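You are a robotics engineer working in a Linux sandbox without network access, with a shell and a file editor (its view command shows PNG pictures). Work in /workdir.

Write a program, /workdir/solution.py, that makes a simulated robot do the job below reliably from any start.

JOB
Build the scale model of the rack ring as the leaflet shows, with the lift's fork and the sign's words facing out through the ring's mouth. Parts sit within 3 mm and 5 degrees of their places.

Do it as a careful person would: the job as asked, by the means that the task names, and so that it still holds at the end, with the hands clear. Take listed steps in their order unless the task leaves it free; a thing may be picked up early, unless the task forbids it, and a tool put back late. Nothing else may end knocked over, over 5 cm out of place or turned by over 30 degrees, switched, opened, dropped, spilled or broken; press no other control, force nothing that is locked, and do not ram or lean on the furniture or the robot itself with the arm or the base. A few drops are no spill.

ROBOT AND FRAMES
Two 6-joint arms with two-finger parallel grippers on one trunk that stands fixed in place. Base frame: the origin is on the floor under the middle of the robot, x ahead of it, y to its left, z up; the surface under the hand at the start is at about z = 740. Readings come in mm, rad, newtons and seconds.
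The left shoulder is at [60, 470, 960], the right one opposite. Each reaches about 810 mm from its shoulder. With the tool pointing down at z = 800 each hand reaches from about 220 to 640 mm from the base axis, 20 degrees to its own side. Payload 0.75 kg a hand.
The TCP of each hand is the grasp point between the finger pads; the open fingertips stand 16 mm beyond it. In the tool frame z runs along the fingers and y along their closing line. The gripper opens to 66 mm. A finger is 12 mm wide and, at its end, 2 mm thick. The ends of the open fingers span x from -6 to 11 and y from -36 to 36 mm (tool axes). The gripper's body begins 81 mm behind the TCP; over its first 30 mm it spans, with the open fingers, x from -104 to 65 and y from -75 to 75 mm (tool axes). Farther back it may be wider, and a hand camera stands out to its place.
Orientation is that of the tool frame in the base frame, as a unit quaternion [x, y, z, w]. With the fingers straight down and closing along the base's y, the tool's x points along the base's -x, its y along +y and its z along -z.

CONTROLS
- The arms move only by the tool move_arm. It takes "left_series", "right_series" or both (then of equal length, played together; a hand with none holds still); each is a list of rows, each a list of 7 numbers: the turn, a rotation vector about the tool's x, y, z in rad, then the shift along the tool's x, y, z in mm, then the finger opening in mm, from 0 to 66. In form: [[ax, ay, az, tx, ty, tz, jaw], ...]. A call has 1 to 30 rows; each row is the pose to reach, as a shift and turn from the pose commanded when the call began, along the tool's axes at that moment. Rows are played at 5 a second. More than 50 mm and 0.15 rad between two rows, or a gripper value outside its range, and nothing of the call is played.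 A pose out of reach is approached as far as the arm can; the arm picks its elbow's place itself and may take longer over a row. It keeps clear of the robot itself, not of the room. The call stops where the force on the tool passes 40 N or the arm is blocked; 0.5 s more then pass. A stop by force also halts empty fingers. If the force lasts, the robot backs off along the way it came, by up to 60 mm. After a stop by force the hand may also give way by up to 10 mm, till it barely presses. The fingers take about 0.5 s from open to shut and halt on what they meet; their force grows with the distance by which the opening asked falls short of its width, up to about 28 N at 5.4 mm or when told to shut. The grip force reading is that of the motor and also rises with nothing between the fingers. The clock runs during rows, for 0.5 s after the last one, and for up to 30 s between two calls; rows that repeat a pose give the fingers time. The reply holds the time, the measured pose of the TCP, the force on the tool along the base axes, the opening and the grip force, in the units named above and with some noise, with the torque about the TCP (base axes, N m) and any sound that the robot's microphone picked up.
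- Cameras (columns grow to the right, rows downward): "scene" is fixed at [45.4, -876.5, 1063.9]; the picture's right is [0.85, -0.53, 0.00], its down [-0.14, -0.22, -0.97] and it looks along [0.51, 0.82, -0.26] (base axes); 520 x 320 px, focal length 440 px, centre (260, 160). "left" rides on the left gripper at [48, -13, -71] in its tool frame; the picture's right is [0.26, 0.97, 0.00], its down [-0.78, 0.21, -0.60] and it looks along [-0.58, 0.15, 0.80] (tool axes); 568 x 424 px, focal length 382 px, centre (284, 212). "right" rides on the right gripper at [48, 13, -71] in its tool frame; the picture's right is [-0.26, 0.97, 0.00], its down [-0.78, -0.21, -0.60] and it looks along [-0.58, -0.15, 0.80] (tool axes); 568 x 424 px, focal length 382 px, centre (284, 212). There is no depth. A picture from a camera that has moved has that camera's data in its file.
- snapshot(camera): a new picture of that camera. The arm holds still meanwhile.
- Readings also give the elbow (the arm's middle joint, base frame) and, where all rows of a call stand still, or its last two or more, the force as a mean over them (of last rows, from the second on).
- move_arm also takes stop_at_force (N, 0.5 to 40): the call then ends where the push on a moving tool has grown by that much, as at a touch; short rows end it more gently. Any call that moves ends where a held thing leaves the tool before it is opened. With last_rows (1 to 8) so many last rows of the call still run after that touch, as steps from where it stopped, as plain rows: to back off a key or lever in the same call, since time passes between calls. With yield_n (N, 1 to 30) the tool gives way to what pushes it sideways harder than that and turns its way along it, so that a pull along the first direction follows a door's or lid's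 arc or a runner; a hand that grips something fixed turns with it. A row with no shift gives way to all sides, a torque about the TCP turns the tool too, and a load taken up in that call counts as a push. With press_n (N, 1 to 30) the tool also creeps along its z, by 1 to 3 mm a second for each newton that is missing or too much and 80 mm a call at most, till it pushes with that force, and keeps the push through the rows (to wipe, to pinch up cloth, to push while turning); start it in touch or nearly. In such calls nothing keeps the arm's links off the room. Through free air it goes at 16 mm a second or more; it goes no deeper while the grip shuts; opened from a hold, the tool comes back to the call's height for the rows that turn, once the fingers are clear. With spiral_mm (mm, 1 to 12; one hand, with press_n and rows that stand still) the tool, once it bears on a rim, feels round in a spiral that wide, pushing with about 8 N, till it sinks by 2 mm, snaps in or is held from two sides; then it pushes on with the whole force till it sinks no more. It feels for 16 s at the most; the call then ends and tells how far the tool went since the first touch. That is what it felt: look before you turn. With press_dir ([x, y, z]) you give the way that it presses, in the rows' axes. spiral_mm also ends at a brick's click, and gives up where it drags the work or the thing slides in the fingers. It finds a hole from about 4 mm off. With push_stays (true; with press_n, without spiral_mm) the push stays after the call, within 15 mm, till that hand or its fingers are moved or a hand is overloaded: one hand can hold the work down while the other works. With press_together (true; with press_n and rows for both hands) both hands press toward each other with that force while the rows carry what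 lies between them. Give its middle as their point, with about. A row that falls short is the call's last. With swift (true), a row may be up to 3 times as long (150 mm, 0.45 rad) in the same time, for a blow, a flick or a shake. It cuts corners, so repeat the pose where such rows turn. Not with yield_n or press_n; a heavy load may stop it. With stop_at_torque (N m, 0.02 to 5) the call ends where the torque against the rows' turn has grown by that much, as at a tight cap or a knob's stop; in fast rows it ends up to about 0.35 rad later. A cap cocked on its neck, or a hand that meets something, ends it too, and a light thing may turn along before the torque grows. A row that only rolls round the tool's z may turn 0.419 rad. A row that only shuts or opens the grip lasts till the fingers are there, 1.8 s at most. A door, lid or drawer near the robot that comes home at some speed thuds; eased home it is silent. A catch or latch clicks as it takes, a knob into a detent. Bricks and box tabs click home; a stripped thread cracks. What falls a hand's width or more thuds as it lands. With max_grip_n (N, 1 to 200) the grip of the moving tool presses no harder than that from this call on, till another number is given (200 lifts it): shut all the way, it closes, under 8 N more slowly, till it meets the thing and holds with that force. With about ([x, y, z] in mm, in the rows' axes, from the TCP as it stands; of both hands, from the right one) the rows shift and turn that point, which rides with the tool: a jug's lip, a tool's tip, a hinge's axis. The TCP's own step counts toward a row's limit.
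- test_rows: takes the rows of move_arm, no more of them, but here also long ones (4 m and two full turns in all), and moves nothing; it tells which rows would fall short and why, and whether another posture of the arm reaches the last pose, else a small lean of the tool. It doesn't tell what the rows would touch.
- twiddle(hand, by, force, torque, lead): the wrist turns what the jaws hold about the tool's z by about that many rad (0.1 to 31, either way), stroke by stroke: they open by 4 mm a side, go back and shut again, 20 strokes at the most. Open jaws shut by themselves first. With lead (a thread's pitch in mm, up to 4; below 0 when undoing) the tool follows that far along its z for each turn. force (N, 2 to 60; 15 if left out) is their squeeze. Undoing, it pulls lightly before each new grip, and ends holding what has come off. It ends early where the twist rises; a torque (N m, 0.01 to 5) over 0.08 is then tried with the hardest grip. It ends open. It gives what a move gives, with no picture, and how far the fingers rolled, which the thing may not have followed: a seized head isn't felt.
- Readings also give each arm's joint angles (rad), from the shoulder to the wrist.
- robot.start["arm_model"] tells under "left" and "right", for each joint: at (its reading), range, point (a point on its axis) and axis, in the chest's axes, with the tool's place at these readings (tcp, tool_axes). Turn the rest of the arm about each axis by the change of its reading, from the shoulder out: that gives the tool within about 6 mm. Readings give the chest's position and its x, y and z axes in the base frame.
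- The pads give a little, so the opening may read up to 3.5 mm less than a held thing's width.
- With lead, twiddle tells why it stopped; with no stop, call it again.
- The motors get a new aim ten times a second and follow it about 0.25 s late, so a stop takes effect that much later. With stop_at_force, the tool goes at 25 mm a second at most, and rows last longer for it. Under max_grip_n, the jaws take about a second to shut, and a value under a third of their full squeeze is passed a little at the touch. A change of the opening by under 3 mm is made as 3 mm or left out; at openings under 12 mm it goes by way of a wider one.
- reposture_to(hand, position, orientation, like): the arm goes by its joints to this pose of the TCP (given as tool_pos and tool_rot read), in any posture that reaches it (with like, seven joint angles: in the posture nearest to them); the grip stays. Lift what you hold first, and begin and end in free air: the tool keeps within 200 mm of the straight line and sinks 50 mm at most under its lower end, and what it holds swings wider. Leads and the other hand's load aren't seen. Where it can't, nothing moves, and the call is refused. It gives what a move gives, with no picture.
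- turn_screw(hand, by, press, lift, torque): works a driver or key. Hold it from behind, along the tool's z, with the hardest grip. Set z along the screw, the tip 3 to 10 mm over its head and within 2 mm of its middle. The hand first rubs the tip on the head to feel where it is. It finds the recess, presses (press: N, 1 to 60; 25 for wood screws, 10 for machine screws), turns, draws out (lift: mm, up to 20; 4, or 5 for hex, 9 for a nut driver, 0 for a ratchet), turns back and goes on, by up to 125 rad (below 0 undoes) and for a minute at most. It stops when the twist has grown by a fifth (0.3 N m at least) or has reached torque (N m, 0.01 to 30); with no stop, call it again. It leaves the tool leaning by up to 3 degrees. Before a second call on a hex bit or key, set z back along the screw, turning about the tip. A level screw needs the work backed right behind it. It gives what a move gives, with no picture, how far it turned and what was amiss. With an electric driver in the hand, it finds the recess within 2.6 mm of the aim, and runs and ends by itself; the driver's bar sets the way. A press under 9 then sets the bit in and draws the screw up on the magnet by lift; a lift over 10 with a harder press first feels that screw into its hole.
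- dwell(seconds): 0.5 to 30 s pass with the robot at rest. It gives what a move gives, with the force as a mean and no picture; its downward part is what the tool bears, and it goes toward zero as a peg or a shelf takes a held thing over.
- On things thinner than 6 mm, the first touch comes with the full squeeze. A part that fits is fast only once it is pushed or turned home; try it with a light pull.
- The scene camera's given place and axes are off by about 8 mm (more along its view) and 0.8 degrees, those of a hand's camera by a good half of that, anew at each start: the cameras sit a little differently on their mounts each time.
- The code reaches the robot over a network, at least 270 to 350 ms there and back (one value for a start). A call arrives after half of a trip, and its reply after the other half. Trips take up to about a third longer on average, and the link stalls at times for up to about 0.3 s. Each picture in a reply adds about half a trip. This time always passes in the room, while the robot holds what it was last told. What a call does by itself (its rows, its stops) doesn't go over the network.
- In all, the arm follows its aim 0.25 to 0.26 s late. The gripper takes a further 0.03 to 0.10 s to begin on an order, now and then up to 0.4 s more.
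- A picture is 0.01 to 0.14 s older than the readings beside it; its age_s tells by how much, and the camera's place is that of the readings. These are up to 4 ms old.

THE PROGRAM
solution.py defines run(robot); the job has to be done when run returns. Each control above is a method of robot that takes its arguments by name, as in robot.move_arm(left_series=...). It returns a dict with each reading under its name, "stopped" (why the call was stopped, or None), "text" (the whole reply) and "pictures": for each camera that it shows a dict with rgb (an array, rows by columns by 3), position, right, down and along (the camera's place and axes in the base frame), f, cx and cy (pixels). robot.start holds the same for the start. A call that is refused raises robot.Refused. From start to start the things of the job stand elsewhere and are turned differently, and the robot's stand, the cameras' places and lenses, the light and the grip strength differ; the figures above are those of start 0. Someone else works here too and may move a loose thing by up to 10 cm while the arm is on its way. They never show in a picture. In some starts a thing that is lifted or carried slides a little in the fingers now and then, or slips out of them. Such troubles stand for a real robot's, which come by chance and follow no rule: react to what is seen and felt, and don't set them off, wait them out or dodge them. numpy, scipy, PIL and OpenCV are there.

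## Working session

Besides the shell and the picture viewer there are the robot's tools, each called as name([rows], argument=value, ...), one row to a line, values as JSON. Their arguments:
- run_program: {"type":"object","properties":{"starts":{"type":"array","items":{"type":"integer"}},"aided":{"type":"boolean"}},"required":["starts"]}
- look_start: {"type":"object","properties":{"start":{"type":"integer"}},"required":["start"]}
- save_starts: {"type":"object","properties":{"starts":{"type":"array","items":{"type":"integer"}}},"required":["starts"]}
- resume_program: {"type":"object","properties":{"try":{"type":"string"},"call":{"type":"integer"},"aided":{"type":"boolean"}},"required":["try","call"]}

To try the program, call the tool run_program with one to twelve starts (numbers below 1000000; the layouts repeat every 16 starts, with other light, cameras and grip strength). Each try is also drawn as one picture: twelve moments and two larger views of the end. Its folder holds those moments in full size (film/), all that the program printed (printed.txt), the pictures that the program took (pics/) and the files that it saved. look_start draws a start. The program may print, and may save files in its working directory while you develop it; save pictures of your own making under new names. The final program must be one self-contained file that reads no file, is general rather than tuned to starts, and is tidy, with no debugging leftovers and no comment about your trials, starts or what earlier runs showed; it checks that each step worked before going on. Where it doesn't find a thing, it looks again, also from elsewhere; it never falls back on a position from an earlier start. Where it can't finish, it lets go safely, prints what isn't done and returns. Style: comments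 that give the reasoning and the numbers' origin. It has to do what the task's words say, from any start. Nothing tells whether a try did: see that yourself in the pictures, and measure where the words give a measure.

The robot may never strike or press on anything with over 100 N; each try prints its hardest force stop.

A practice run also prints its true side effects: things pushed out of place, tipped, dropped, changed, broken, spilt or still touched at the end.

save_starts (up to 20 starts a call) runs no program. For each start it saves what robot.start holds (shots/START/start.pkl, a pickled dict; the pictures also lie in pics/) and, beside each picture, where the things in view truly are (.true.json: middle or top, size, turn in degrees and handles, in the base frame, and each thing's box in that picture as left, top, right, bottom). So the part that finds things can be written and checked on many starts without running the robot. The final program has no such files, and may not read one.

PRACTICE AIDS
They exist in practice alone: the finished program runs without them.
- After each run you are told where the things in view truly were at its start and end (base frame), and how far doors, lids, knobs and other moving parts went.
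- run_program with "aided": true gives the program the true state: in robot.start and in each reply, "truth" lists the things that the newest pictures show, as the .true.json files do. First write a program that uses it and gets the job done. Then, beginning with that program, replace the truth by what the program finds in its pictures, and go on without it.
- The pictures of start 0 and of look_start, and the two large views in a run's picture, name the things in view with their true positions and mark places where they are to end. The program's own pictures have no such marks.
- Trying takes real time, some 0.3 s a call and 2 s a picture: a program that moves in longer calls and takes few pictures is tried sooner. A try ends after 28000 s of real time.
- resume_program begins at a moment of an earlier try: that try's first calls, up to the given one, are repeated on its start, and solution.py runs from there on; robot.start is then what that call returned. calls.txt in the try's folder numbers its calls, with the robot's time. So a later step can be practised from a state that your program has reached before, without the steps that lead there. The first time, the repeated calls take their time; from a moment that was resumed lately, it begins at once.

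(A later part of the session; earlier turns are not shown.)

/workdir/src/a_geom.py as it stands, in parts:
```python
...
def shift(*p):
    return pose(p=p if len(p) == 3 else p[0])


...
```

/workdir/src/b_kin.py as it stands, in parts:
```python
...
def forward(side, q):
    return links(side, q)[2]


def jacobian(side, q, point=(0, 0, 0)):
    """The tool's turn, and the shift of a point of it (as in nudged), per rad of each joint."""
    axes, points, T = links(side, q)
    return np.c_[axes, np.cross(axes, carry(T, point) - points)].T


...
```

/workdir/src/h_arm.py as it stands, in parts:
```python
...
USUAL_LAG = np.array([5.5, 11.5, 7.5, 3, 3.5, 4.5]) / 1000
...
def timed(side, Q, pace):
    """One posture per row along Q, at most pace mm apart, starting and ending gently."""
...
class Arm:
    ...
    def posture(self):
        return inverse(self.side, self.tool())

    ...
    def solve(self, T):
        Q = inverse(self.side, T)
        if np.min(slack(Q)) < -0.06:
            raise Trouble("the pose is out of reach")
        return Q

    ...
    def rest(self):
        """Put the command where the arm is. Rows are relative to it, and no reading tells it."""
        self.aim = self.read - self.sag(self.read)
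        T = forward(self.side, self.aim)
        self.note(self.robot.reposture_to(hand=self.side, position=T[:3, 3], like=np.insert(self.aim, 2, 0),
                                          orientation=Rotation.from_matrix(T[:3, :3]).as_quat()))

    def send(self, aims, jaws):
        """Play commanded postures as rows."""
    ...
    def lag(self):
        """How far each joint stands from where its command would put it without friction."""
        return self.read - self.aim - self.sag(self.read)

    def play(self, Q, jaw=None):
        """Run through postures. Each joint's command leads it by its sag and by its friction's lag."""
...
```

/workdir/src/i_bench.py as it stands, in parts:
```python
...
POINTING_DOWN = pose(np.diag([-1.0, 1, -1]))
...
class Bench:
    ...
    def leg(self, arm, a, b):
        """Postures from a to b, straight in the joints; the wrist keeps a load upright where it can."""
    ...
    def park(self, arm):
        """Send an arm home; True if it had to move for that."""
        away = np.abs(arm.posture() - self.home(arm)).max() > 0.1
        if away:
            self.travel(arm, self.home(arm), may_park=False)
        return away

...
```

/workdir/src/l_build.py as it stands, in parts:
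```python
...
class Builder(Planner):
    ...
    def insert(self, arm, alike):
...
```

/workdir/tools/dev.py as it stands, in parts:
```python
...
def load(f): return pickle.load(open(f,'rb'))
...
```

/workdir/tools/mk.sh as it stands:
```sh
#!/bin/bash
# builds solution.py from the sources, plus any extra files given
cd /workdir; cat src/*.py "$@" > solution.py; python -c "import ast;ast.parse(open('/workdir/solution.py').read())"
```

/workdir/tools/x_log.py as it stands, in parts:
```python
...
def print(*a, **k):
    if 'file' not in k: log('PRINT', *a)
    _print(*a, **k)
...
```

```bash
cd /workdir && python - <<'EOF'
import pickle,numpy as np,glob
rec=pickle.load(open(sorted(glob.glob('runs/*_start4/rec.pkl'))[-1],'rb'))
f=lambda v,p='%5.1f':''.join(p%x for x in v*1e3)
for a,b in zip(rec,rec[1:]):
    j=np.abs(b[1]).argmax()
    print('%-17s %5.1f |%s |%s'%(b[0],b[1][j]*1e3,f(b[2]-a[2]),f(b[3],'%4.0f')))
EOF
```

```text
zero                0.0 | -0.0 -0.5  1.1  0.0 -0.5 -0.0 |   1  -0  -1  -3  -2  -3
zero                0.0 |  0.0 -0.1  0.2  0.0  0.2  0.0 |   1  -0  -1  -3  -2  -3
zero                0.0 |  0.0  0.0  0.0  0.0  0.0  0.0 |   1  -0  -1  -3  -2  -3
zero                0.0 |  0.2 -0.0  0.1 -0.1  0.1  1.6 |   1  -0  -1  -3  -2  -1
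dwell               0.0 |  0.1 -0.0  0.1  0.0  0.1  0.0 |   1  -0  -0  -3  -2  -1
dwell               0.0 |  0.0  0.0  0.0  0.0  0.0  0.0 |   1  -0  -0  -3  -2  -1
dwell               0.0 |  0.1 -0.2  0.0  0.0  0.1  0.0 |   1  -0  -0  -3  -2  -1
dwell               0.0 |  0.0 -0.2  0.6  0.0 -0.2  0.0 |   1  -1   0  -3  -2  -1
in q1 rows 1        2.8 |  0.1 -0.1  0.3 -0.5 -1.5  0.0 |  -2  -1   0  -3  -3  -1
in q1 rows 1       -5.5 |  0.1 -0.0  0.1  0.0  0.1  0.0 |   4  -1   1  -3  -3  -1
in q1 rows 1        5.5 | -0.1 -0.5  0.5  0.5 -0.2 -0.0 |  -2  -1   1  -3  -3  -1
in q1 rows 1       -5.5 |  0.1 -0.1  0.3 -0.3 -1.6  0.0 |   4  -1   1  -3  -5  -1
in q1 rows 1        5.5 | -0.1  0.2 -0.0 -0.0 -0.1 -0.0 |  -2  -1   1  -3  -5  -1
in q1 rows 1       -2.8 |  0.1 -0.0  0.1  0.0  0.1  0.0 |   1  -1   1  -3  -5  -1
in q1 rows 5        2.8 |  0.0 -0.5 -0.1  0.3  2.3 -0.0 |  -2  -2   1  -3  -3  -1
in q1 rows 5       -5.5 |  0.0  0.0 -0.5  0.0  1.4  0.0 |   4  -2   1  -3  -2  -1
in q1 rows 5        5.5 |  0.1 -0.2  0.4  0.0 -1.3  0.0 |  -2  -2   1  -3  -3  -1
in q1 rows 5       -5.5 | -0.1 -0.0  0.1 -0.0  0.1 -0.0 |   4  -2   1  -3  -3  -1
in q1 rows 5        5.5 | -0.0  0.1 -0.2 -0.0 -0.2 -0.0 |  -2  -2   1  -3  -3  -1
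in q1 rows 5       -2.8 |  0.1 -0.0  0.1  0.0  0.1  0.0 |   1  -2   1  -3  -3  -1
in q2 rows 1        5.8 |  0.2  0.5 -0.0  3.0 -0.4 -0.1 |   1  -7   1   0  -3  -1
in q2 rows 1      -11.5 | -0.0  0.1 -0.2 -0.0 -0.2 -0.0 |   1   4   1   0  -3  -1
in q2 rows 1       11.5 | -0.2 -0.3  1.7 -1.2 -3.0  0.0 |   1  -8   3  -1  -7  -1
in q2 rows 1      -11.5 |  0.2 -0.1  0.1  0.9  3.1  0.0 |   1   4   3  -0  -3  -1
in q2 rows 1       11.5 | -0.3 -0.0 -0.3 -0.9 -2.3 -0.0 |   1  -8   2  -1  -6  -1
in q2 rows 1       -5.8 | -0.1 -0.6  0.2 -0.0  7.7 -0.0 |   1  -2   3  -1   2  -1
in q2 rows 5        5.8 | -0.1  0.3 -1.3 -0.1 -6.3 -0.0 |   1  -8   1  -1  -4  -1
in q2 rows 5      -11.5 | -0.0  0.2 -0.9  0.0  9.6 -0.0 |   1   4   0  -1   5  -1
in q2 rows 5       11.5 | -0.0 -0.1  0.3 -0.0 -3.6 -0.0 |   1  -8   1  -1   2  -1
in q2 rows 5      -11.5 | -0.1 -0.2  0.0 -0.0  0.1 -0.0 |   1   4   1  -1   2  -2
in q2 rows 5       11.5 |  0.1 -0.1 -1.0  3.1 -4.9  0.3 |   1  -8  -0   2  -3  -1
in q2 rows 5       -5.8 | -0.2  0.4 -0.0 -1.9  3.7  0.0 |   1  -2  -0   0   1  -1
in q3 rows 1        3.8 |  0.2 -0.3  0.4 -0.2 -4.3  0.0 |   1  -2  -4  -0  -4  -1
in q3 rows 1       -7.5 | -0.2  0.0  0.6  0.2  7.4 -0.0 |   1  -2   5   0   4  -1
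in q3 rows 1        7.5 | -0.5 -0.1  0.0 -1.5 -1.8 -0.4 |   0  -2  -3  -1   2  -2
in q3 rows 1       -7.5 |  0.1 -0.1 -0.2 -0.3 -0.3  0.0 |   0  -2   4  -2   2  -2
in q3 rows 1        7.5 |  0.4  0.6 -0.5  1.7 -3.0  0.4 |   1  -2  -4   0  -1  -1
in q3 rows 1       -3.8 |  0.1 -0.1 -0.1  0.1  5.0  0.0 |   1  -2   0   0   4  -1
in q3 rows 5        3.8 | -0.1 -0.2  0.0 -0.1 -2.0 -0.0 |   1  -2  -4   0   2  -1
in q3 rows 5       -7.5 | -0.4 -0.1 -0.5 -0.2 -1.5 -0.1 |   0  -2   3  -0   0  -1
in q3 rows 5        7.5 |  0.1  0.1  6.9  0.0-11.0  0.0 |   0  -2   3  -0 -11  -1
in q3 rows 5       -7.5 |  0.2 -0.3  0.0 -0.2  4.3  0.0 |   1  -2  10  -0  -6  -1
in q3 rows 5        7.5 | -0.2 -0.1 -0.2 -1.3 -0.3 -0.4 |   0  -2   3  -2  -7  -2
in q3 rows 5       -3.8 | -0.2 -0.4 -0.3  0.2  7.1 -0.0 |   0  -3   6  -1   0  -2
pre q1 rows 1       7.5 |  1.1  0.5 -3.7 -1.4  2.8  2.3 |  -6  -2   2  -3   3   1
mv q1 rows 1        2.0 |  2.7  0.3 -1.1 -0.5 -1.1  0.2 |  -6  -2   1  -3   2   1
mv q1 rows 1        2.0 |  2.0 -0.0 -0.1  0.1 -0.2 -0.0 |  -6  -2   1  -3   2   1
mv q1 rows 1        2.0 |  2.0 -0.1 -0.2  0.4 -0.2 -0.0 |  -6  -2   1  -3   2   1
mv q1 rows 1        2.0 |  2.0 -0.2 -0.2  4.3 -1.0 -0.2 |  -6  -2   1   2   1   1
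centre q1 rows 1   -5.5 |  0.1 -0.0  0.1 -1.6 -2.0 -1.9 |   0  -2   1  -0  -1  -1
pre q1 rows 1      -7.5 | -0.6  0.1 -0.1 -1.2  2.7  0.3 |   7  -2   1  -1   1  -1
mv q1 rows 1       -2.0 | -4.2 -0.0 -0.4 -0.1  1.9 -0.4 |   5  -2   0  -1   3  -1
mv q1 rows 1       -2.0 | -1.1 -0.1 -0.1 -0.0 -0.0  0.2 |   6  -2   0  -1   3  -1
mv q1 rows 1       -2.0 | -0.9  0.2 -0.3 -0.1 -8.3 -0.2 |   7  -2  -0  -1  -5  -1
mv q1 rows 1       -2.0 | -2.6 -0.2  0.6  0.3 -0.5 -0.1 |   6  -2   0  -1  -6  -2
centre q1 rows 1    6.2 | -0.1 -0.1  0.4  0.9  0.7  0.3 |  -0  -2   1  -0  -5  -1
pre q1 rows 5       7.5 |  1.2 -0.2 -0.2  0.3  8.5 -0.2 |  -6  -2   1   0   4  -1
mv q1 rows 5        2.0 |  2.8  0.2 -1.1 -0.2 -0.2  0.2 |  -6  -2  -1  -0   3  -1
mv q1 rows 5        2.0 |  0.2 -0.2 -0.3  0.1 -0.1  0.0 |  -7  -2  -1   0   3  -1
mv q1 rows 5        2.0 |  1.5  0.4 -1.5  0.2  0.3 -0.1 |  -8  -2  -2   0   4  -1
mv q1 rows 5        2.0 |  2.0  0.1 -0.1 -0.3 -0.3  1.6 |  -8  -2  -2  -0   3   0
centre q1 rows 5   -7.9 |  0.1 -0.1 -0.1  0.0 -0.0  0.0 |   0  -2  -3  -0   3   0
pre q1 rows 5      -7.5 | -0.6 -0.1  0.0 -2.6  2.4 -3.2 |   7  -2  -2  -3   6  -3
mv q1 rows 5       -2.0 | -3.2  0.6 -1.8 -0.4  1.3 -0.2 |   6  -1  -4  -3   7  -3
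mv q1 rows 5       -2.0 | -2.5 -0.5  0.3  2.9 -3.3 -0.2 |   5  -2  -4  -0   4  -3
mv q1 rows 5       -2.0 | -2.9  0.5 -0.3  1.8 -3.6  0.1 |   4  -1  -4   2   0  -3
mv q1 rows 5       -2.0 | -0.5  0.0  0.4 -1.3  0.5  0.4 |   6  -1  -4   0   1  -3
centre q1 rows 5    5.9 | -0.4 -0.5  1.0 -1.4 -0.6  1.6 |  -0  -2  -3  -1  -0  -1
pre q2 rows 1      13.5 |  0.1  3.5  0.4  1.1 -1.2 -0.0 |  -0 -12  -2  -0  -1  -1
mv q2 rows 1        2.0 | -0.4  1.7  0.1  0.1 -0.1 -0.1 |  -1 -12  -2   0  -1  -1
mv q2 rows 1        2.0 |  0.0  0.2  0.1 -0.0 -0.1 -0.0 |  -1 -14  -2   0  -1  -1
mv q2 rows 1        2.0 | -0.0  0.2  2.6 -0.0 -5.5 -0.0 |  -1 -16   0   0  -7  -1
mv q2 rows 1        2.0 |  0.4  6.3 -0.3  0.3  7.5  0.1 |  -0 -12   0   0   1  -1
centre q2 rows 1  -11.6 | -0.4 -0.2  0.2 -0.2 -5.7 -0.1 |  -1  -0   0   0  -5  -1
pre q2 rows 1     -13.5 | -0.1 -0.3 -0.2 -0.3  7.0 -0.0 |  -1  13   0  -0   2  -1
mv q2 rows 1       -2.0 | -0.0 -0.6 -0.0 -0.0 -0.1 -0.0 |  -1  14   0  -0   2  -1
mv q2 rows 1       -2.0 |  0.1 -0.2 -0.7  0.3  1.3  0.0 |  -1  16  -1   0   3  -1
mv q2 rows 1       -2.0 |  0.1 -3.1 -0.0 -0.1 -3.0 -1.6 |  -1  15  -1   0   0  -3
mv q2 rows 1       -2.0 | -0.3 -1.6 -0.1  0.1 -0.0 -0.1 |  -1  15  -1   0   0  -3
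centre q2 rows 1   15.5 |  0.0 -0.8  0.3 -0.3 -5.4  0.0 |  -1  -1  -0  -0  -5  -3
pre q2 rows 5      13.5 | -0.0  3.3 -0.5 -0.9  3.5  0.0 |  -1 -11  -1  -1  -2  -3
mv q2 rows 5        2.0 | -0.2  0.3  0.1  0.0 -0.0 -0.0 |  -1 -13  -1  -1  -2  -3
mv q2 rows 5        2.0 | -0.1  0.4  1.5 -0.1 -4.8 -0.0 |  -1 -14   1  -1  -7  -3
mv q2 rows 5        2.0 |  0.4  4.8  0.2 -0.5  8.2  0.1 |  -1 -12   1  -2   2  -3
mv q2 rows 5        2.0 | -0.1  0.3  0.0  0.5 -1.1 -0.0 |  -1 -13   1  -1   1  -3
centre q2 rows 5  -13.2 |  0.1  1.0 -1.6  0.0 -4.3  0.0 |  -1   1  -1  -1  -4  -3
pre q2 rows 5     -13.5 |  0.1 -0.4 -1.0 -0.5  7.2  0.0 |  -1  14  -2  -1   4  -3
mv q2 rows 5       -2.0 | -0.5 -1.0 -0.3  0.3  0.5 -0.1 |  -1  15  -2  -1   4  -3
mv q2 rows 5       -2.0 |  0.3 -2.7 -0.2  0.5 -7.7  0.0 |  -1  14  -2  -1  -4  -3
mv q2 rows 5       -2.0 | -0.1 -0.3 -0.3 -0.0  3.8 -0.0 |  -1  16  -3  -1   0  -3
mv q2 rows 5       -2.0 |  0.3 -1.5  0.3 -0.1  1.5  0.1 |  -1  17  -2  -1   2  -3
centre q2 rows 5   16.5 | -0.1 -0.0 -0.2 -2.0 -7.1  0.0 |  -1  -0  -3  -3  -6  -3
pre q3 rows 1       9.5 | -0.0  0.0  3.5  2.2  4.5 -0.1 |  -1  -0  -9  -1  -1  -3
mv q3 rows 1        2.0 | -0.1 -0.3  4.9 -0.3 -2.9 -0.0 |  -1  -0  -6  -1  -4  -3
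mv q3 rows 1        2.0 | -0.2  0.2  4.0  0.7 -2.1 -0.1 |  -1  -0  -4  -0  -6  -3
mv q3 rows 1        2.0 | -0.1 -0.7  3.4  2.2  9.8 -0.1 |  -1  -1  -2   2   4  -3
mv q3 rows 1        2.0 | -0.0  0.6  3.4 -0.3-10.2 -0.0 |  -1  -0  -1   2  -6  -3
centre q3 rows 1   -0.7 | -0.1 -0.5  1.2 -0.0 -0.4 -0.0 |  -1  -1   1   2  -7  -3
pre q3 rows 1      -9.5 |  0.1 -0.1 -1.9  0.4  5.3  0.0 |  -1  -1   9   2  -1  -3
mv q3 rows 1       -2.0 |  0.0  0.1 -4.3 -0.3  0.5  0.0 |  -1  -1   6   2  -1  -3
mv q3 rows 1       -2.0 | -0.1 -0.1 -0.3 -0.0 -0.1 -0.0 |  -1  -1   8   2  -1  -3
mv q3 rows 1       -2.0 | -0.0  0.0 -9.3 -0.0  6.7  0.0 |  -1  -1   1   2   6  -3
mv q3 rows 1       -2.0 | -0.1 -0.2 -0.2 -0.0  0.0 -0.0 |  -1  -1   3   2   6  -3
centre q3 rows 1    2.6 |  0.1  0.5 -1.4  0.0  0.3  0.0 |  -1  -1  -1   2   6  -3
pre q3 rows 5       9.5 |  0.2 -0.1  5.7 -4.4 -9.1  0.2 |  -1  -1  -5  -3  -3  -3
mv q3 rows 5        2.0 |  0.4  0.0  3.7 -0.1 -1.5  0.1 |  -1  -1  -3  -3  -5  -3
mv q3 rows 5        2.0 | -0.2 -0.6  6.2  1.9 -1.9 -0.1 |  -1  -1   1  -1  -6  -3
mv q3 rows 5        2.0 | -0.1 -0.3  1.0  2.6  0.2 -0.1 |  -1  -1  -0   2  -6  -3
mv q3 rows 5        2.0 |  0.0 -0.3  4.4  0.0 -4.3 -0.0 |  -1  -2   2   2 -11  -3
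centre q3 rows 5    2.2 | -0.0 -0.1  0.3 -4.4 12.6  0.2 |  -1  -2   0  -3   2  -3
pre q3 rows 5      -9.5 | -0.0  0.0 -9.8 -0.0  5.9 -0.0 |  -1  -2  -0  -3   8  -3
mv q3 rows 5       -2.0 |  0.1 -0.2 -0.2  0.0 -2.1  0.0 |  -1  -2   2  -3   6  -3
mv q3 rows 5       -2.0 | -0.0  0.3 -1.6 -0.0 -1.8 -0.0 |  -1  -2   2  -3   4  -3
mv q3 rows 5       -2.0 | -0.0 -0.3 -0.6 -0.3  1.8  0.0 |  -1  -2   4  -3   6  -3
mv q3 rows 5       -2.0 |  0.5  0.7 -8.3  0.3  0.2 -0.3 |  -0  -1  -3  -3   6  -3
centre q3 rows 5   -2.7 |  0.1 -0.1 -0.2  5.2 -5.2  0.2 |  -0  -1  -0   2   1  -3
w q5                1.5 | -0.0 -0.1 -0.0  0.0  0.1  0.0 |  -0  -2  -0   2  -1  -3
w q5                1.5 |  0.0 -0.0  0.1 -1.8  0.3  0.1 |  -0  -2  -0   1  -2  -3
w q5                1.5 | -0.0 -0.0 -0.2 -0.0 -0.5 -0.0 |  -0  -2  -0   1  -4  -3
w q5                1.5 |  0.0  0.0  0.0  0.0  0.0  0.0 |  -0  -2  -0   1  -6  -3
w q5                1.5 |  0.1  0.1  0.2 -0.2  0.3  0.0 |  -0  -2  -0   0  -7  -3
w q5                1.5 |  0.0  0.0  0.0  0.0  0.0  0.0 |  -0  -2  -0   0  -8  -3
w q5                1.5 | -0.3 -0.6  5.6 -0.1 -2.0 -0.1 |  -1  -2   5   0 -12  -3
w q5                1.5 | -0.1 -0.0  0.0 -1.1  2.0  0.0 |  -1  -2   5  -1 -11  -3
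w q5                1.5 |  0.4 -0.2  0.0  2.8  6.9 -0.0 |  -0  -2   5   2  -6  -3
w q5                1.5 | -0.5  0.0 -0.1 -2.1  2.7 -0.0 |  -1  -2   5  -0  -5  -3
w q5               -1.5 |  0.1 -0.2 -0.2  0.0  0.0  0.0 |  -1  -3   5  -0  -3  -3
w q5               -1.5 | -0.1 -0.1 -0.1 -0.0 -0.0 -0.0 |  -1  -3   5  -0  -2  -3
w q5               -1.5 |  0.3  0.4 -1.2 -0.7  0.5  0.1 |  -1  -2   4  -1   0  -3
w q5               -1.5 | -0.4  0.2 -4.2 -0.2  3.7 -0.1 |  -1  -2  -0  -1   6  -3
w q5               -1.5 |  0.2  0.1  0.0  0.1 -5.8  0.0 |  -1  -2  -0  -1   1  -3
w q5               -1.5 |  0.1  0.0 -0.1  0.0 -0.1  0.0 |  -1  -2  -0  -1   3  -3
w q5               -1.5 | -0.0 -0.1 -0.2 -0.0 -0.1 -0.0 |  -1  -2  -1  -1   4  -3
w q5               -1.5 | -0.0  0.1  0.1 -0.0 -3.0 -0.0 |  -1  -2  -1  -1   3  -3
w q5               -1.5 | -0.2  0.1 -0.3  0.2 -0.4 -0.0 |  -1  -2  -1  -1   4  -3
w q5               -1.5 |  0.1  0.0 -0.2  0.0 -1.1  0.0 |  -1  -2  -1  -1   4  -3
w q6                1.5 |  0.1 -0.0 -0.0 -0.3 -0.2  0.0 |  -1  -2  -1  -1   4  -4
w q6                1.5 | -0.0 -0.1 -0.2 -0.0 -0.1 -0.0 |  -1  -2  -1  -1   4  -6
w q6                1.5 |  0.3 -0.0 -0.4 -0.2 -7.5  5.3 |  -0  -2  -2  -1  -4  -2
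w q6                1.5 |  0.1  0.1  0.1 -0.2  0.0  0.0 |  -0  -2  -2  -1  -4  -4
w q6                1.5 |  0.0  0.0  0.0  0.0  0.0  0.0 |  -0  -2  -2  -1  -4  -5
w q6                1.5 |  0.0  0.0  0.0  0.0  0.0  0.0 |  -0  -2  -2  -1  -4  -7
w q6                1.5 |  0.1 -0.0  0.1  0.0  0.1  0.0 |  -0  -2  -1  -1  -4  -8
w q6                1.5 | -0.0 -0.5  0.6  3.3  2.2  1.1 |  -0  -2  -1   2  -1  -8
w q6                1.5 |  0.1  0.4 -1.0 -2.1  1.7  4.1 |  -0  -2  -2  -0   0  -6
w q6                1.5 | -0.2 -0.1 -0.0  0.2  0.1 -0.1 |  -0  -2  -2   0   0  -7
w q6               -1.5 | -0.2  0.0 -0.1  0.1 -0.1  0.4 |  -0  -2  -2   0   0  -6
w q6               -1.5 |  0.0  0.0 -0.1  0.3 -0.3 -0.0 |  -0  -2  -2   0   0  -4
w q6               -1.5 | -0.0 -0.1 -0.0  0.0  0.1  0.0 |  -0  -2  -2   0   0  -3
w q6               -1.5 | -0.1  0.0 -0.1 -0.0 -0.1 -0.0 |  -1  -2  -2   0   0  -1
w q6               -1.5 | -0.0  0.2  0.2 -1.5 -0.0 -0.3 |  -1  -2  -2  -1   0   0
w q6               -1.5 | -0.1 -0.1 -0.1 -0.0 -0.0 -0.0 |  -1  -2  -2  -1   0   2
w q6               -1.5 |  0.0  0.5 -1.1 -0.0  0.5  0.0 |  -1  -2  -3  -1   1   3
w q6               -1.5 |  0.2 -0.0  0.0 -0.2  0.0  0.1 |  -0  -2  -3  -1   1   5
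w q6               -1.5 |  0.1 -0.2 -0.4  3.7  3.0 -6.9 |  -0  -2  -4   2   4  -1
w q6               -1.5 | -0.1  0.0  0.0  0.1 -0.0 -1.6 |  -0  -2  -4   2   4  -1
```

```bash
cd /workdir && cat > tools/x_jit.py <<'EOF'


def run(robot):
    import pickle
    b = Bench(robot); arm = b.arms[1]; rec = []
    for a in b.arms: a.rest()
    b.park(b.arms[0])
    arm.play(timed(arm.side, b.leg(arm, arm.posture(), arm.solve(shift(430, -80, 890) @ POINTING_DOWN)), 30))
    def note(tag, d):
        r = robot.dwell(seconds=2); arm.note(r)
        rec.append((tag, d, arm.read.copy(), arm.lag(), arm.aim.copy(), {k: v for k, v in r.items() if k != 'pictures' and k != 'truth'}))
    def go(tag, d, rows=1, still=0):
        a0 = arm.aim
        arm.send([a0 + d * (k + 1) / rows for k in range(rows)] + [a0 + d] * still, arm.jaw)
        note(tag, d)
    def rep(tag, d):
        arm.aim = arm.aim + d
        T = forward(arm.side, arm.aim)
        robot.reposture_to(hand=arm.side, position=T[:3, 3], like=np.insert(arm.aim, 2, 0), orientation=Rotation.from_matrix(T[:3, :3]).as_quat())
        note(tag, d)
    E = np.eye(6)
    go('centre', arm.lag() * [1, 1, 1, 0, 0, 0], 5)
    for k in range(2): go('zero', np.zeros(6))
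    for j in (1, 2):
        for s in (0.5, -1, 1, -1, 1, -0.5): go(f'in q{j+1}', E[j] * s * USUAL_LAG[j])
    for s in (1, -1):
        for k in range(8): go(f'mv q3', E[2] * s * 0.002)
    for s in (1, -1):
        for k in range(8): go(f'w q5', E[4] * s * 0.0015)
    rep('rep centre', arm.lag() * [1, 1, 1, 0, 0, 0])
    for j in (1, 2):
        for s in (0.5, -1, 1, -1, 1, -0.5): rep(f'rep q{j+1}', E[j] * s * USUAL_LAG[j])
    for s in (1, -1):
        for k in range(8): rep(f'rep mv q3', E[2] * s * 0.002)
    for s in (1, -1):
        for k in range(8): rep(f'rep w q5', E[4] * s * 0.0015)
    pickle.dump(rec, open('rec.pkl', 'wb'))
EOF
tools/mk.sh tools/x_jit.py
```

```text
(no output)
```

run_program(starts=[4], aided=true)

```text
start 4: the program ran to its end; ended at 365 s after 188 calls; force stops 0; side effects: none; picture: runs/020_start4/film.png
truly, at the start (base frame, mm): model board middle [432.0, -91.0, 750.0], turned -84.0 degrees; red footed rack section middle [574.0, 293.0, 800.0], turned -20.0 degrees; rack section middle [291.0, 316.0, 794.0], turned 28.0 degrees; rack section middle [408.0, 160.0, 794.0], turned -95.0 degrees; rack section middle [561.0, 129.0, 794.0], turned -20.0 degrees; green footed rack section middle [574.0, -486.0, 800.0], turned -31.0 degrees; model pedestal middle [272.0, -334.0, 753.0], turned 11.0 degrees; model lift mast middle [457.0, -330.0, 788.0], turned -90.0 degrees; model lift fork middle [580.0, -370.0, 749.0], turned 43.0 degrees; model bin middle [302.0, -402.0, 748.0], turned -11.0 degrees; model tie beam middle [453.0, -522.0, 744.0], turned -70.0 degrees; model sign middle [519.0, -330.0, 760.0], turned -90.0 degrees
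truly, at the end (base frame, mm): model board middle [432.0, -91.0, 750.0], turned -84.0 degrees; red footed rack section middle [574.0, 293.0, 800.0], turned -20.0 degrees; rack section middle [291.0, 316.0, 794.0], turned 28.0 degrees; rack section middle [408.0, 160.0, 794.0], turned -95.0 degrees; rack section middle [561.0, 129.0, 794.0], turned -20.0 degrees; green footed rack section middle [574.0, -486.0, 800.0], turned -31.0 degrees; model pedestal middle [272.0, -334.0, 753.0], turned 11.0 degrees; model lift mast middle [457.0, -330.0, 788.0], turned -90.0 degrees; model lift fork middle [580.0, -370.0, 749.0], turned 43.0 degrees; model bin middle [302.0, -402.0, 748.0], turned -11.0 degrees; model tie beam middle [453.0, -522.0, 744.0], turned -70.0 degrees; model sign middle [519.0, -330.0, 760.0], turned -90.0 degrees; leaflet middle [745.0, -151.0, 873.0], turned -94.0 degrees
```

```bash
cd /workdir && cat > /tmp/t20.py <<'EOF'
exec(open('/workdir/tools/dev.py').read())
rec=pickle.load(open(sorted(glob.glob('runs/*_start4/rec.pkl'))[-1],'rb'))
f=lambda v,p='%5.1f':''.join(p%x for x in v*1e3)
K=np.array([200,200,200,25,25,25.])
for a,b in zip(rec,rec[1:]):
    j=np.abs(b[1]).argmax(); r=b[5]
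    J=jacobian('right',b[2]); tau=J[:3].T@np.array(r['right_ft_torque'])+J[3:].T@np.array(r['right_contact_force'])/1000
    print('%-10s %5.1f |%s |%s |%s'%(b[0],b[1][j]*1e3,f(b[2]-a[2]),f(b[3],'%4.0f'),f(tau/K-b[3],'%4.0f')), round(r['clock']))
EOF
python /tmp/t20.py
```

```text
zero         0.0 |  0.1 -0.2 -0.2  0.0  0.0  0.0 |   0   0  -2   2   2  -3 |  -1   3   6  -3  18   3 20
zero         0.0 | -0.0  0.2 -1.5 -0.3  0.3  0.0 |   0   0  -3   2   2  -3 |  -2   2   7  -4  16   3 24
in q2        5.8 | -0.5 -0.1  6.8 -0.2-10.0 -0.1 |  -0  -5   4   2  -8  -3 |   2   2 -12   7 -34   4 28
in q2      -11.5 |  0.1 -1.3 -0.0 -0.2  5.0  0.0 |   0   5   4   2  -3  -3 |   1  -2  -4   2  -5   4 32
in q2       11.5 |  0.3  0.2 -0.1 -1.7 -0.4  0.1 |   0  -7   4  -0  -3  -3 |   1   9  -1   6  15   3 35
in q2      -11.5 |  0.2  0.1 -1.9 -0.7  5.0  0.1 |   1   5   2  -1   2  -3 |  -1  -2   0   1   1   3 39
in q2       11.5 | -0.3 -0.1 -1.1 -2.0  0.0  0.0 |   0  -7   1  -3   2  -3 |  -2   9   4   1  23   4 43
in q2       -5.8 |  0.2 -0.0 -0.4  3.0 -1.5 -0.1 |   0  -1   0   0   0  -3 |  -3   4   1  -7   1   4 47
in q3        3.8 |  0.3 -0.4  3.2  0.1 -5.2  0.0 |   1  -1  -0   0  -5  -3 |   1   1  -6   8 -35   4 51
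in q3       -7.5 | -0.5 -0.3 -2.3 -0.5  1.8 -0.1 |   0  -2   5  -0  -3  -3 |   2   2  -5  10  -0   5 55
in q3        7.5 | -0.1  0.5  0.1 -0.8  0.1  0.0 |   0  -1  -3  -1  -3  -3 |  -1   0  -2  -1 -27   3 59
in q3       -7.5 | -0.1 -0.4 -5.9 -0.3 10.9 -0.0 |   0  -2  -1  -1   8  -3 |   0   6  11   3  47   3 62
in q3        7.5 |  0.4 -0.1  7.8 -1.7-13.0  0.1 |   0  -2  -1  -3  -5  -3 |  -1  -1  -4   3 -18   2 66
in q3       -3.8 | -0.1 -0.2 -0.4  0.2  5.6 -0.0 |   0  -2   3  -3   0  -3 |   1   5   2   6  18   3 70
mv q3        2.0 | -0.0  0.3 -1.0 -0.0 -1.4 -0.0 |   0  -2  -0  -3  -1  -3 |  -1   1  -1   3  -5   3 74
mv q3        2.0 |  0.4 -0.4  1.4  0.2 -2.1  0.1 |   1  -2  -1  -3  -3  -3 |  -2  -0  -2   1  -7   2 78
mv q3        2.0 | -0.0 -0.5  1.7 -0.3 -2.4  0.0 |   1  -3  -1  -3  -6  -3 |   2   3  -4  11 -36   2 82
mv q3        2.0 | -0.4  0.6  0.5  2.0 11.3 -0.2 |   0  -2  -3  -1   6  -3 |  -1   5   8  -2  22   3 86
mv q3        2.0 | -0.0 -0.3  1.2 -0.0 -2.7 -0.0 |   0  -2  -4  -1   3  -3 |  -1   2   4  -0  -3   5 89
mv q3        2.0 |  0.0  0.1  1.6  1.1 -2.6 -0.0 |   0  -2  -4   0   0  -3 |   4  -2  -2  11 -28   3 93
mv q3        2.0 | -0.1 -0.7  5.8 -0.0 -4.4 -0.0 |   0  -3  -0   0  -4  -3 |   1  -2  -6   3 -18   3 97
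mv q3        2.0 | -0.2 -0.2  7.2 -0.1 -6.3 -0.0 |   0  -3   5  -0 -10  -3 |   2   5  -5   5  -1   3 101
mv q3       -2.0 |  0.0 -0.0 -0.4  0.0  1.5  0.0 |   0  -3   7  -0  -9  -3 |  -1   3  -8  -3  -1   3 105
mv q3       -2.0 | -0.2  0.1 -1.2 -0.1  2.8 -0.0 |  -0  -3   7  -0  -6  -3 |  -1   5  -5  -4  14   4 109
mv q3       -2.0 |  0.2  0.1 -2.1  0.1  2.7  0.0 |   0  -3   7  -0  -3  -3 |  -1   6  -2  -4  27   4 112
mv q3       -2.0 | -0.0 -0.7 -5.5 -0.3  7.1  0.0 |   0  -3   4  -0   4  -3 |  -1   7   4  -4  38   3 116
mv q3       -2.0 |  0.4  0.3 -1.5  0.4 -1.9  0.1 |   0  -3   4   0   2  -3 |  -3   6   0  -7  21   2 120
mv q3       -2.0 | -0.4  0.5 -6.9 -0.2  5.8 -0.1 |  -0  -3  -1  -0   8  -3 |  -1   7   9   0  35   3 124
mv q3       -2.0 |  0.3  0.0 -0.1  0.1 -2.2  0.0 |   0  -3   1   0   6  -3 |   1   4   3   4  21   2 128
mv q3       -2.0 | -0.2  0.7 -3.2 -0.9 -0.2 -0.0 |   0  -2  -0  -1   5  -3 |  -1   8  10  -1  39   4 132
w q5         1.5 |  0.1  0.4 -2.0 -0.2  0.2  0.0 |   0  -2  -2  -1   4  -3 |   2   5   9   7  35   2 136
w q5         1.5 | -0.1  0.0 -0.2  0.2 -0.3 -0.0 |   0  -2  -2  -1   2  -3 |  -2  -0   1  -4  -6   3 139
w q5         1.5 |  0.0  0.1  0.0 -0.0 -0.1 -0.0 |   0  -1  -2  -1   1  -3 |   1  -1  -1   4 -10   3 143
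w q5         1.5 |  0.0  0.0  0.0  0.0  0.0  0.0 |   0  -1  -2  -1  -1  -3 |  -1  -2  -1  -2  -6   4 147
w q5         1.5 |  0.2 -0.7  3.1 -0.2 -3.9  0.1 |   0  -2   1  -1  -6  -3 |  -1  -3  -9  -0 -34   3 151
w q5         1.5 |  0.0 -0.3  1.0 -0.0 -0.5  0.0 |   0  -2   2  -1  -8  -3 |  -2  -2  -8  -3 -19   3 155
w q5         1.5 | -0.3 -0.4  1.3  0.1 -0.3 -0.1 |   0  -3   3  -1 -10  -3 |  -2  -0  -8  -2 -14   4 159
w q5         1.5 |  0.4 -0.7 -3.3  1.3 10.3  0.0 |   0  -3  -0   0  -1  -3 |  -0   5  -2   1 -15   3 162
w q5        -1.5 |  0.0  0.0  0.0  0.0  0.0  0.0 |   0  -3  -0   0   0  -3 |  -1   4   2   2   8   4 166
w q5        -1.5 |  0.0  0.0  0.0  0.0  0.0  0.0 |   0  -3  -0   0   2  -3 |  -0   4   1   1   7   4 170
w q5        -1.5 |  0.2  0.4 -1.8 -0.2  2.1  0.0 |   1  -3  -2   0   5  -3 |  -0   6   9   3  38   4 174
w q5        -1.5 | -0.3  1.0 -2.0 -0.1 -0.3 -0.1 |   0  -2  -4   0   7  -3 |  -1   8  11  -1  24   3 178
w q5        -1.5 | -0.0  0.1 -0.2 -0.0 -5.2 -0.0 |   0  -2  -4  -0   3  -3 |  -2   1   3  -3  -3   3 181
w q5        -1.5 | -0.2 -0.1  0.5 -0.1 -1.3 -0.0 |   0  -2  -4  -0   3  -3 |   3   2   4  11   0   5 185
w q5        -1.5 |  0.3  0.1  0.0 -1.0 -0.2  0.1 |   0  -2  -4  -1   4  -3 |  -3   4   3  -6 -10   3 189
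w q5        -1.5 |  0.0  0.0  0.0  0.0  0.0  0.0 |   0  -2  -4  -1   6  -3 |  -1   3   5   1   2   3 193
rep centre  -3.6 |  0.3 -0.2 -0.5  0.1 -2.3  0.1 |   0  -0  -1  -1   3  -3 |  -1   4   5  -0  12   4 197
rep q2       5.8 | -0.1  0.1  1.0 -0.1 -8.4 -0.0 |   0  -6   0  -1  -5  -3 |   1   3  -5   7 -19   3 201
rep q2     -11.5 | -0.1 -0.8  0.9 -0.0  1.3 -0.0 |   0   5   1  -1  -4  -3 |   1  -5  -7   5 -33   3 204
rep q2      11.5 |  0.1  0.3  0.0  3.2 -2.1 -0.1 |   0  -6   1   2  -6  -3 |   1   6  -1   0  10   3 208
rep q2     -11.5 | -0.3 -0.9 -0.5 -0.4  6.1 -0.1 |  -0   4   1   2   0  -3 |   1  -2  -2   1 -18   5 212
rep q2      11.5 | -0.0  0.4  0.6 -1.9 -3.5  0.1 |  -0  -7   1  -0  -3  -3 |   1   6  -3   3  -4   3 216
rep q2      -5.8 |  0.2  0.2 -1.4 -1.2  7.4  0.1 |   0  -1   0  -1   4  -3 |  -1   2   5  -0  25   3 220
rep q3       3.8 |  0.1  0.0 -0.1  0.6 -2.2  0.0 |   0  -1  -4  -1   2  -3 |   1   1   3   6  -8   3 224
rep q3      -7.5 |  0.1 -0.3 -0.2  0.0 -2.9  0.0 |   0  -1   4  -1  -1  -3 |  -1   2  -1  -0  15   3 228
rep q3       7.5 |  0.1 -0.4  2.3  0.8 -0.6 -0.0 |   0  -2  -2   0  -1  -3 |  -1   2  -1   1 -23   3 231
rep q3      -7.5 | -0.2 -0.2 -0.5 -0.1 -0.2 -0.0 |   0  -2   5   0  -2  -3 |  -0   7  -1  -1  16   3 235
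rep q3       7.5 | -0.2 -0.0  0.1 -1.1  0.3  0.0 |  -0  -2  -2  -1  -1  -3 |   0   1  -2   3 -21   3 239
rep q3      -3.8 |  0.0 -0.2 -0.3  0.0  1.7  0.0 |  -0  -2   2  -1   0  -3 |  -1   5   3  -3  23   2 243
rep mv q3    2.0 | -0.0  0.3 -1.4 -0.0  0.4 -0.0 |  -0  -2  -2  -1   1  -3 |  -0   3   5   1  16   3 247
rep mv q3    2.0 | -0.0 -0.2  1.5 -0.3 -2.4  0.0 |  -0  -2  -2  -1  -2  -3 |  -2  -0  -2  -3 -23   3 250
rep mv q3    2.0 |  0.7 -0.6  5.0 -1.5 -4.7  0.2 |   1  -3   1  -3  -6  -3 |   0  -0  -7   5 -27   2 254
rep mv q3    2.0 | -0.2  0.1  5.2  4.5  0.1 -0.2 |   0  -2   4   2  -6  -3 |  -2   4  -3  -6   6   4 258
rep mv q3    2.0 |  0.0 -0.6  1.2 -1.9 -0.6  0.1 |   0  -3   3  -0  -7  -3 |   1   2  -6   6  -9   3 262
rep mv q3    2.0 | -0.1  0.0  0.3  0.2  0.4 -0.0 |   0  -3   1  -0  -6  -3 |  -0   4  -3   1 -10   3 266
rep mv q3    2.0 | -0.0 -1.0  5.3 -0.6 -4.5  0.0 |   0  -4   5  -1 -11  -3 |  -2  -0 -11  -3 -19   3 270
rep mv q3    2.0 | -0.4 -0.1 -1.4  2.5  8.7 -0.2 |  -0  -4   1   2  -2  -3 |   2   2  -4   5 -11   2 273
rep mv q3   -2.0 |  0.3  0.1  0.1 -1.5  0.0  0.1 |   0  -4   3   0  -2  -3 |  -1   2  -7   0 -12   3 277
rep mv q3   -2.0 | -0.1 -0.3 -1.5 -0.0  3.7 -0.0 |   0  -4   4   0   2  -3 |   1   9   6   4  46   3 281
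rep mv q3   -2.0 |  0.1  0.5 -1.3  0.0 -4.7  0.0 |   0  -4   5   0  -3  -3 |  -1   3  -5  -1   4   4 285
rep mv q3   -2.0 |  0.1 -0.3 -1.0 -0.2  3.2  0.0 |   0  -4   5   0   0  -3 |  -1  10   3  -2  34   3 289
rep mv q3   -2.0 | -0.2 -0.1 -1.6  0.2  0.4 -0.0 |   0  -4   6   0   1  -3 |   0   8  -0   1  24   4 293
rep mv q3   -2.0 |  0.3  0.4 -4.7  0.1  1.0  0.1 |   0  -4   3   0   2  -3 |  -2   6   2  -1  30   4 296
rep mv q3   -2.0 | -0.3  1.0 -2.0 -0.6  0.6 -0.0 |   0  -3   3  -0   2  -3 |   1   7   2   4  23   3 300
rep mv q3   -2.0 |  0.1 -0.0 -6.1  0.1  5.2  0.0 |   0  -3  -1  -0   7  -3 |  -1   6   9  -2  35   1 304
rep w q5     1.5 | -0.0  0.2 -0.9 -0.3 -0.1  0.0 |   0  -3  -2  -0   6  -3 |   0   4   5   4  16   3 308
rep w q5     1.5 | -0.1  0.0 -0.1 -0.0 -0.1 -0.0 |   0  -3  -2  -0   4  -3 |  -1   4   2  -1  -8   3 312
rep w q5     1.5 |  0.1  0.0  0.5  0.0 -1.4  0.0 |   0  -3  -1  -0   1  -3 |  -4   2   0  -8  -6   3 315
rep w q5     1.5 |  0.0  0.0  0.0  0.0  0.0  0.0 |   0  -3  -1  -0  -0  -3 |   1   1   0   4  -1   3 319
rep w q5     1.5 | -0.2 -0.1  1.4  0.2 -3.4 -0.0 |   0  -3  -0  -0  -5  -3 |  -2   0  -7  -4 -32   5 323
rep w q5     1.5 |  0.0 -0.3  1.6 -0.8 -0.3  0.0 |   0  -3   2  -1  -7  -3 |  -2   3  -6  -3 -27   3 327
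rep w q5     1.5 |  0.0 -0.4  1.0  0.0  0.4  0.0 |   0  -3   2  -1  -8  -3 |  -1   3  -5  -1  -7   3 331
rep w q5     1.5 | -0.0 -0.9 -0.7  1.3 10.5 -0.0 |   0  -4   2   0   1  -3 |  -3   5  -2  -7  -2   3 334
rep w q5    -1.5 | -0.1  0.0 -0.1 -0.0 -0.1 -0.0 |   0  -4   2   0   2  -3 |  -1   5  -1  -4   0   4 338
rep w q5    -1.5 |  0.1  0.9 -2.0 -0.3  0.3  0.0 |   0  -3  -0   0   4  -3 |  -2   7   6  -3  24   3 342
rep w q5    -1.5 |  0.2  0.3 -1.1  0.1 -0.0  0.0 |   0  -3  -1   0   5  -3 |   4   5   5  12  14   3 346
rep w q5    -1.5 |  0.5  0.0  0.5 -0.1 -7.5  0.1 |   1  -3  -1   0  -1  -3 |  -1   3  -2   0 -18   1 350
rep w q5    -1.5 | -0.1  0.0 -0.1 -0.0 -0.1 -0.0 |   1  -3  -1   0   1  -3 |  -1   3   1  -2   3   2 354
rep w q5    -1.5 |  0.0  0.0  0.0  0.0  0.0  0.0 |   1  -3  -1   0   2  -3 |  -0   3   0   3  -7   3 358
rep w q5    -1.5 |  0.0  0.0  0.0  0.0  0.0  0.0 |   1  -3  -1   0   4  -3 |  -1   4   1  -0  -3   3 361
rep w q5    -1.5 | -0.3  0.3 -0.3  0.1 -5.3 -0.1 |   0  -3  -1   0   0  -3 |   2   0  -1   8  -5   3 365
```

```bash
cd /workdir && cat > /tmp/t21.py <<'EOF'
exec(open('/workdir/tools/dev.py').read())
rec=pickle.load(open(sorted(glob.glob('runs/*_start4/rec.pkl'))[-1],'rb'))
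L=np.array([b[3] for b in rec])*1e3
W=np.array([np.r_[b[5]['right_ft_torque'],b[5]['right_contact_force']] for b in rec])
J=jacobian('right',rec[5][2]); print(J)
tau=W[:,:3]@J[:3]+W[:,3:]@J[3:]/1000
print('std W',W.std(0),'std tau',tau.std(0), 'std lag', L.std(0))
A=np.c_[L,np.ones(len(L))]
for name,Yv in (('W',W),('tau',tau)):
    c=np.linalg.lstsq(A,Yv,rcond=None)[0]; print(name); print(c.T); print('resid',(Yv-A@c).std(0))
print(np.corrcoef(tau.T))
for b,t,w in list(zip(rec,tau,W))[:30]: print('%-8s'%b[0],t,w,(b[3]*1e3).round(0))
print(rec[3][5]['text'])
EOF
python /tmp/t21.py
```

```text
[[   0.     -0.73   -0.73    0.67   -0.73    0.  ]
 [   0.      0.69    0.69    0.71    0.69    0.01]
 [   1.      0.      0.     -0.19    0.     -1.  ]
 [-392.9   -48.36 -175.35 -142.5  -137.08    0.  ]
 [ 369.73  -51.29 -185.96  134.51 -145.22    0.  ]
 [   0.   -539.51 -296.03    0.53   -1.29    0.  ]]
std W [0.04 0.04 0.02 2.12 2.32 0.75] std tau [0.3  0.53 0.91 0.11 0.59 0.02] std lag [0.22 2.03 2.81 1.12 4.43 0.07]
W
[[ 0.04 -0.    0.01 -0.01  0.   -0.1  -0.32]
 [-0.05 -0.   -0.01  0.01 -0.    0.23  0.74]
 [-0.   -0.   -0.    0.    0.    0.1   0.29]
 [-1.31  0.14 -0.4   0.21 -0.47  7.2  22.18]
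 [-0.9   0.14 -0.47  0.3  -0.52  5.72 17.66]
 [-0.39 -0.09 -0.16 -0.02 -0.11  0.45  1.05]]
resid [0.03 0.04 0.02 1.1  1.17 0.56]
tau
[[ 0.18 -0.   -0.02  0.03 -0.01 -0.62 -1.9 ]
 [ 0.25  0.03  0.12 -0.    0.1  -0.65 -1.81]
 [ 0.45 -0.02  0.2  -0.07  0.21 -2.22 -6.75]
 [ 0.06 -0.   -0.01  0.01 -0.   -0.18 -0.52]
 [ 0.24 -0.04  0.11 -0.06  0.14 -1.58 -4.87]
 [ 0.    0.    0.   -0.   -0.   -0.1  -0.28]]
resid [0.29 0.33 0.44 0.11 0.27 0.02]
[[ 1.   -0.06 -0.09  0.97 -0.1  -0.1 ]
 [-0.06  1.    0.91 -0.07  0.81  0.  ]
 [-0.09  0.91  1.   -0.1   0.98 -0.02]
 [ 0.97 -0.07 -0.1   1.   -0.1  -0.03]
 [-0.1   0.81  0.98 -0.1   1.   -0.03]
 [-0.1   0.   -0.02 -0.03 -0.03  1.  ]]
centre   [ 0.54  1.03  1.04  0.24  0.41 -0.01] [ 0.07  0.    0.01 -2.3  -1.   -1.7 ] [ 0.  0. -1.  2.  2. -3.]
zero     [-0.06  0.58  0.87 -0.01  0.49 -0.01] [ 0.04 -0.01  0.01 -1.7  -2.   -0.8 ] [ 0.  0. -2.  2.  2. -3.]
zero     [-0.22  0.41  0.73 -0.05  0.45 -0.01] [ 0.04  0.01  0.01 -1.3  -2.   -0.5 ] [ 0.  0. -3.  2.  2. -3.]
in q2    [ 0.46 -0.75 -1.6   0.22 -1.05  0.02] [-0.03  0.08 -0.02  3.2   4.7   0.8 ] [-0. -5.  4.  2. -8. -3.]
in q2    [ 0.16  0.49  0.02  0.09 -0.21  0.01] [-0.01  0.04 -0.01  0.6   1.1  -1.  ] [ 0.  5.  4.  2. -3. -3.]
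in q2    [ 0.31  0.44  0.59  0.14  0.29 -0.01] [ 0.07 -0.02  0.01 -1.6  -0.9  -0.7 ] [ 0. -7.  4. -0. -3. -3.]
in q2    [0.   0.56 0.42 0.   0.06 0.01] [ 0.06 -0.06 -0.01 -0.5  -0.5  -1.1 ] [ 1.  5.  2. -1.  2. -3.]
in q2    [-0.27  0.51  0.97 -0.05  0.61  0.02] [ 0.06  0.   -0.02 -1.9  -2.7  -0.6 ] [ 0. -7.  1. -3.  2. -3.]
in q2    [-0.49  0.54  0.32 -0.16  0.02  0.03] [ 0.01 -0.01 -0.03  0.5  -0.7  -1.  ] [ 0. -1.  0.  0.  0. -3.]
in q3    [ 0.42 -0.1  -1.19  0.2  -1.01  0.03] [-0.03  0.07 -0.03  3.1   4.5  -0.4 ] [ 1. -1. -0.  0. -5. -3.]
in q3    [ 0.48  0.12 -0.07  0.23 -0.08  0.04] [-0.02  0.07 -0.04 -0.2   1.2  -0.2 ] [ 0. -2.  5. -0. -3. -3.]
in q3    [-0.1  -0.18 -0.95 -0.06 -0.75  0.  ] [-0.05  0.02  0.    2.9   2.8  -0.1 ] [ 0. -1. -3. -1. -3. -3.]
in q3    [0.03 0.94 2.03 0.04 1.37 0.01] [ 0.05 -0.01 -0.01 -4.9  -5.1  -0.9 ] [ 0. -2. -1. -1.  8. -3.]
in q3    [-0.06 -0.57 -0.9  -0.01 -0.58 -0.02] [ 0.06 -0.02  0.02  1.9   1.8   0.6 ] [ 0. -2. -1. -3. -5. -3.]
in q3    [ 0.21  0.56  0.86  0.09  0.47 -0.01] [ 0.06 -0.03  0.01 -2.1  -1.7  -0.8 ] [ 0. -2.  3. -3.  0. -3.]
mv q3    [-0.05 -0.03 -0.22  0.   -0.16 -0.01] [-0.02  0.05  0.01  0.8   0.7   0.  ] [ 0. -2. -0. -3. -1. -3.]
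mv q3    [-0.24 -0.49 -0.58 -0.05 -0.25 -0.01] [-0.01  0.07  0.01  1.4   0.8   0.8 ] [ 1. -2. -1. -3. -3. -3.]
mv q3    [ 0.49  0.03 -1.15  0.2  -1.05 -0.01] [-0.01  0.05  0.01  3.1   4.6  -0.7 ] [ 1. -3. -1. -3. -6. -3.]
mv q3    [-0.13  0.56  1.09 -0.06  0.71 -0.  ] [ 0.   -0.02  0.   -2.3  -2.8  -0.6 ] [ 0. -2. -3. -1.  6. -3.]
mv q3    [-0.06  0.03 -0.02 -0.04 -0.01  0.06] [-0.07  0.   -0.06  0.2   0.2   0.  ] [ 0. -2. -4. -1.  3. -3.]
mv q3    [ 0.86 -0.92 -1.29  0.27 -0.7  -0.01] [-0.06  0.    0.01  1.4   3.8   1.3 ] [ 0. -2. -4.  0.  0. -3.]
mv q3    [ 0.21 -1.04 -1.19  0.07 -0.55  0.01] [-0.03  0.01 -0.01  1.7   2.4   1.6 ] [ 0. -3. -0.  0. -4. -3.]
mv q3    [ 0.45  0.36 -0.08  0.14 -0.28 -0.01] [ 0.02 -0.05  0.01  0.2   1.4  -0.9 ] [  0.  -3.   5.  -0. -10.  -3.]
mv q3    [-0.16 -0.06 -0.26 -0.08 -0.24 -0.01] [ 0.02 -0.04  0.01  0.9   0.5  -0.1 ] [ 0. -3.  7. -0. -9. -3.]
mv q3    [-0.27  0.47  0.53 -0.11  0.22  0.03] [ 0.02 -0.06 -0.03 -0.6  -1.3  -0.8 ] [-0. -3.  7. -0. -6. -3.]
mv q3    [-0.24  0.7   1.07 -0.1   0.59  0.03] [ 0.04 -0.07 -0.03 -2.   -2.7  -1.  ] [ 0. -3.  7. -0. -3. -3.]
mv q3    [-0.25  0.76  1.61 -0.1   1.06 -0.  ] [ 0.04 -0.05  0.   -3.5  -4.4  -0.8 ] [ 0. -3.  4. -0.  4. -3.]
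mv q3    [-0.51  0.62  0.92 -0.18  0.57 -0.02] [-0.04  0.06  0.02 -1.   -2.5  -0.7 ] [ 0. -3.  4.  0.  2. -3.]
mv q3    [-0.11  0.88  1.67  0.    1.06  0.01] [ 0.07 -0.01 -0.01 -3.7  -4.2  -1.  ] [-0. -3. -1. -0.  8. -3.]
mv q3    [ 0.27  0.32  0.88  0.1   0.68 -0.03] [-0.02  0.04  0.03 -2.5  -2.   -0.1 ] [ 0. -3.  1.  0.  6. -3.]
clock: 27.7
left_tool_pos: [329.3, 401.3, 1010.3]
left_tool_rot: [-0.001, 1.0, 0.001, 0.002]
left_contact_force: [2.0, -1.8, 0.6]
left_mean force: [1.85, -1.04, 0.09]
left_ft_torque: [0.01, 0.03, 0.03]
left_width: 66.0
left_finger_force: 0.2
left_joint angles: [0.251, -0.253, 0.0, 2.009, -0.002, 1.384, 0.251]
left_elbow: [43.0, 474.0, 1265.1]
right_tool_pos: [430.1, -76.5, 888.8]
right_tool_rot: [0.0, 1.0, 0.005, 0.002]
right_contact_force: [3.2, 4.7, 0.8]
right_mean force: [3.55, 3.54, 0.78]
right_ft_torque: [-0.03, 0.08, -0.02]
right_width: 66.0
right_finger_force: 0.1
right_joint angles: [0.815, 0.726, 0.0, 1.033, 0.005, 1.372, 0.813]
right_elbow: [227.1, -293.1, 1145.0]
chest position: [-0.0, 0.1, 960.0]
chest axes: [[1.0, 0.0, 0.0], [0.0, 1.0, 0.0], [0.0, 0.0, 1.0]]
```

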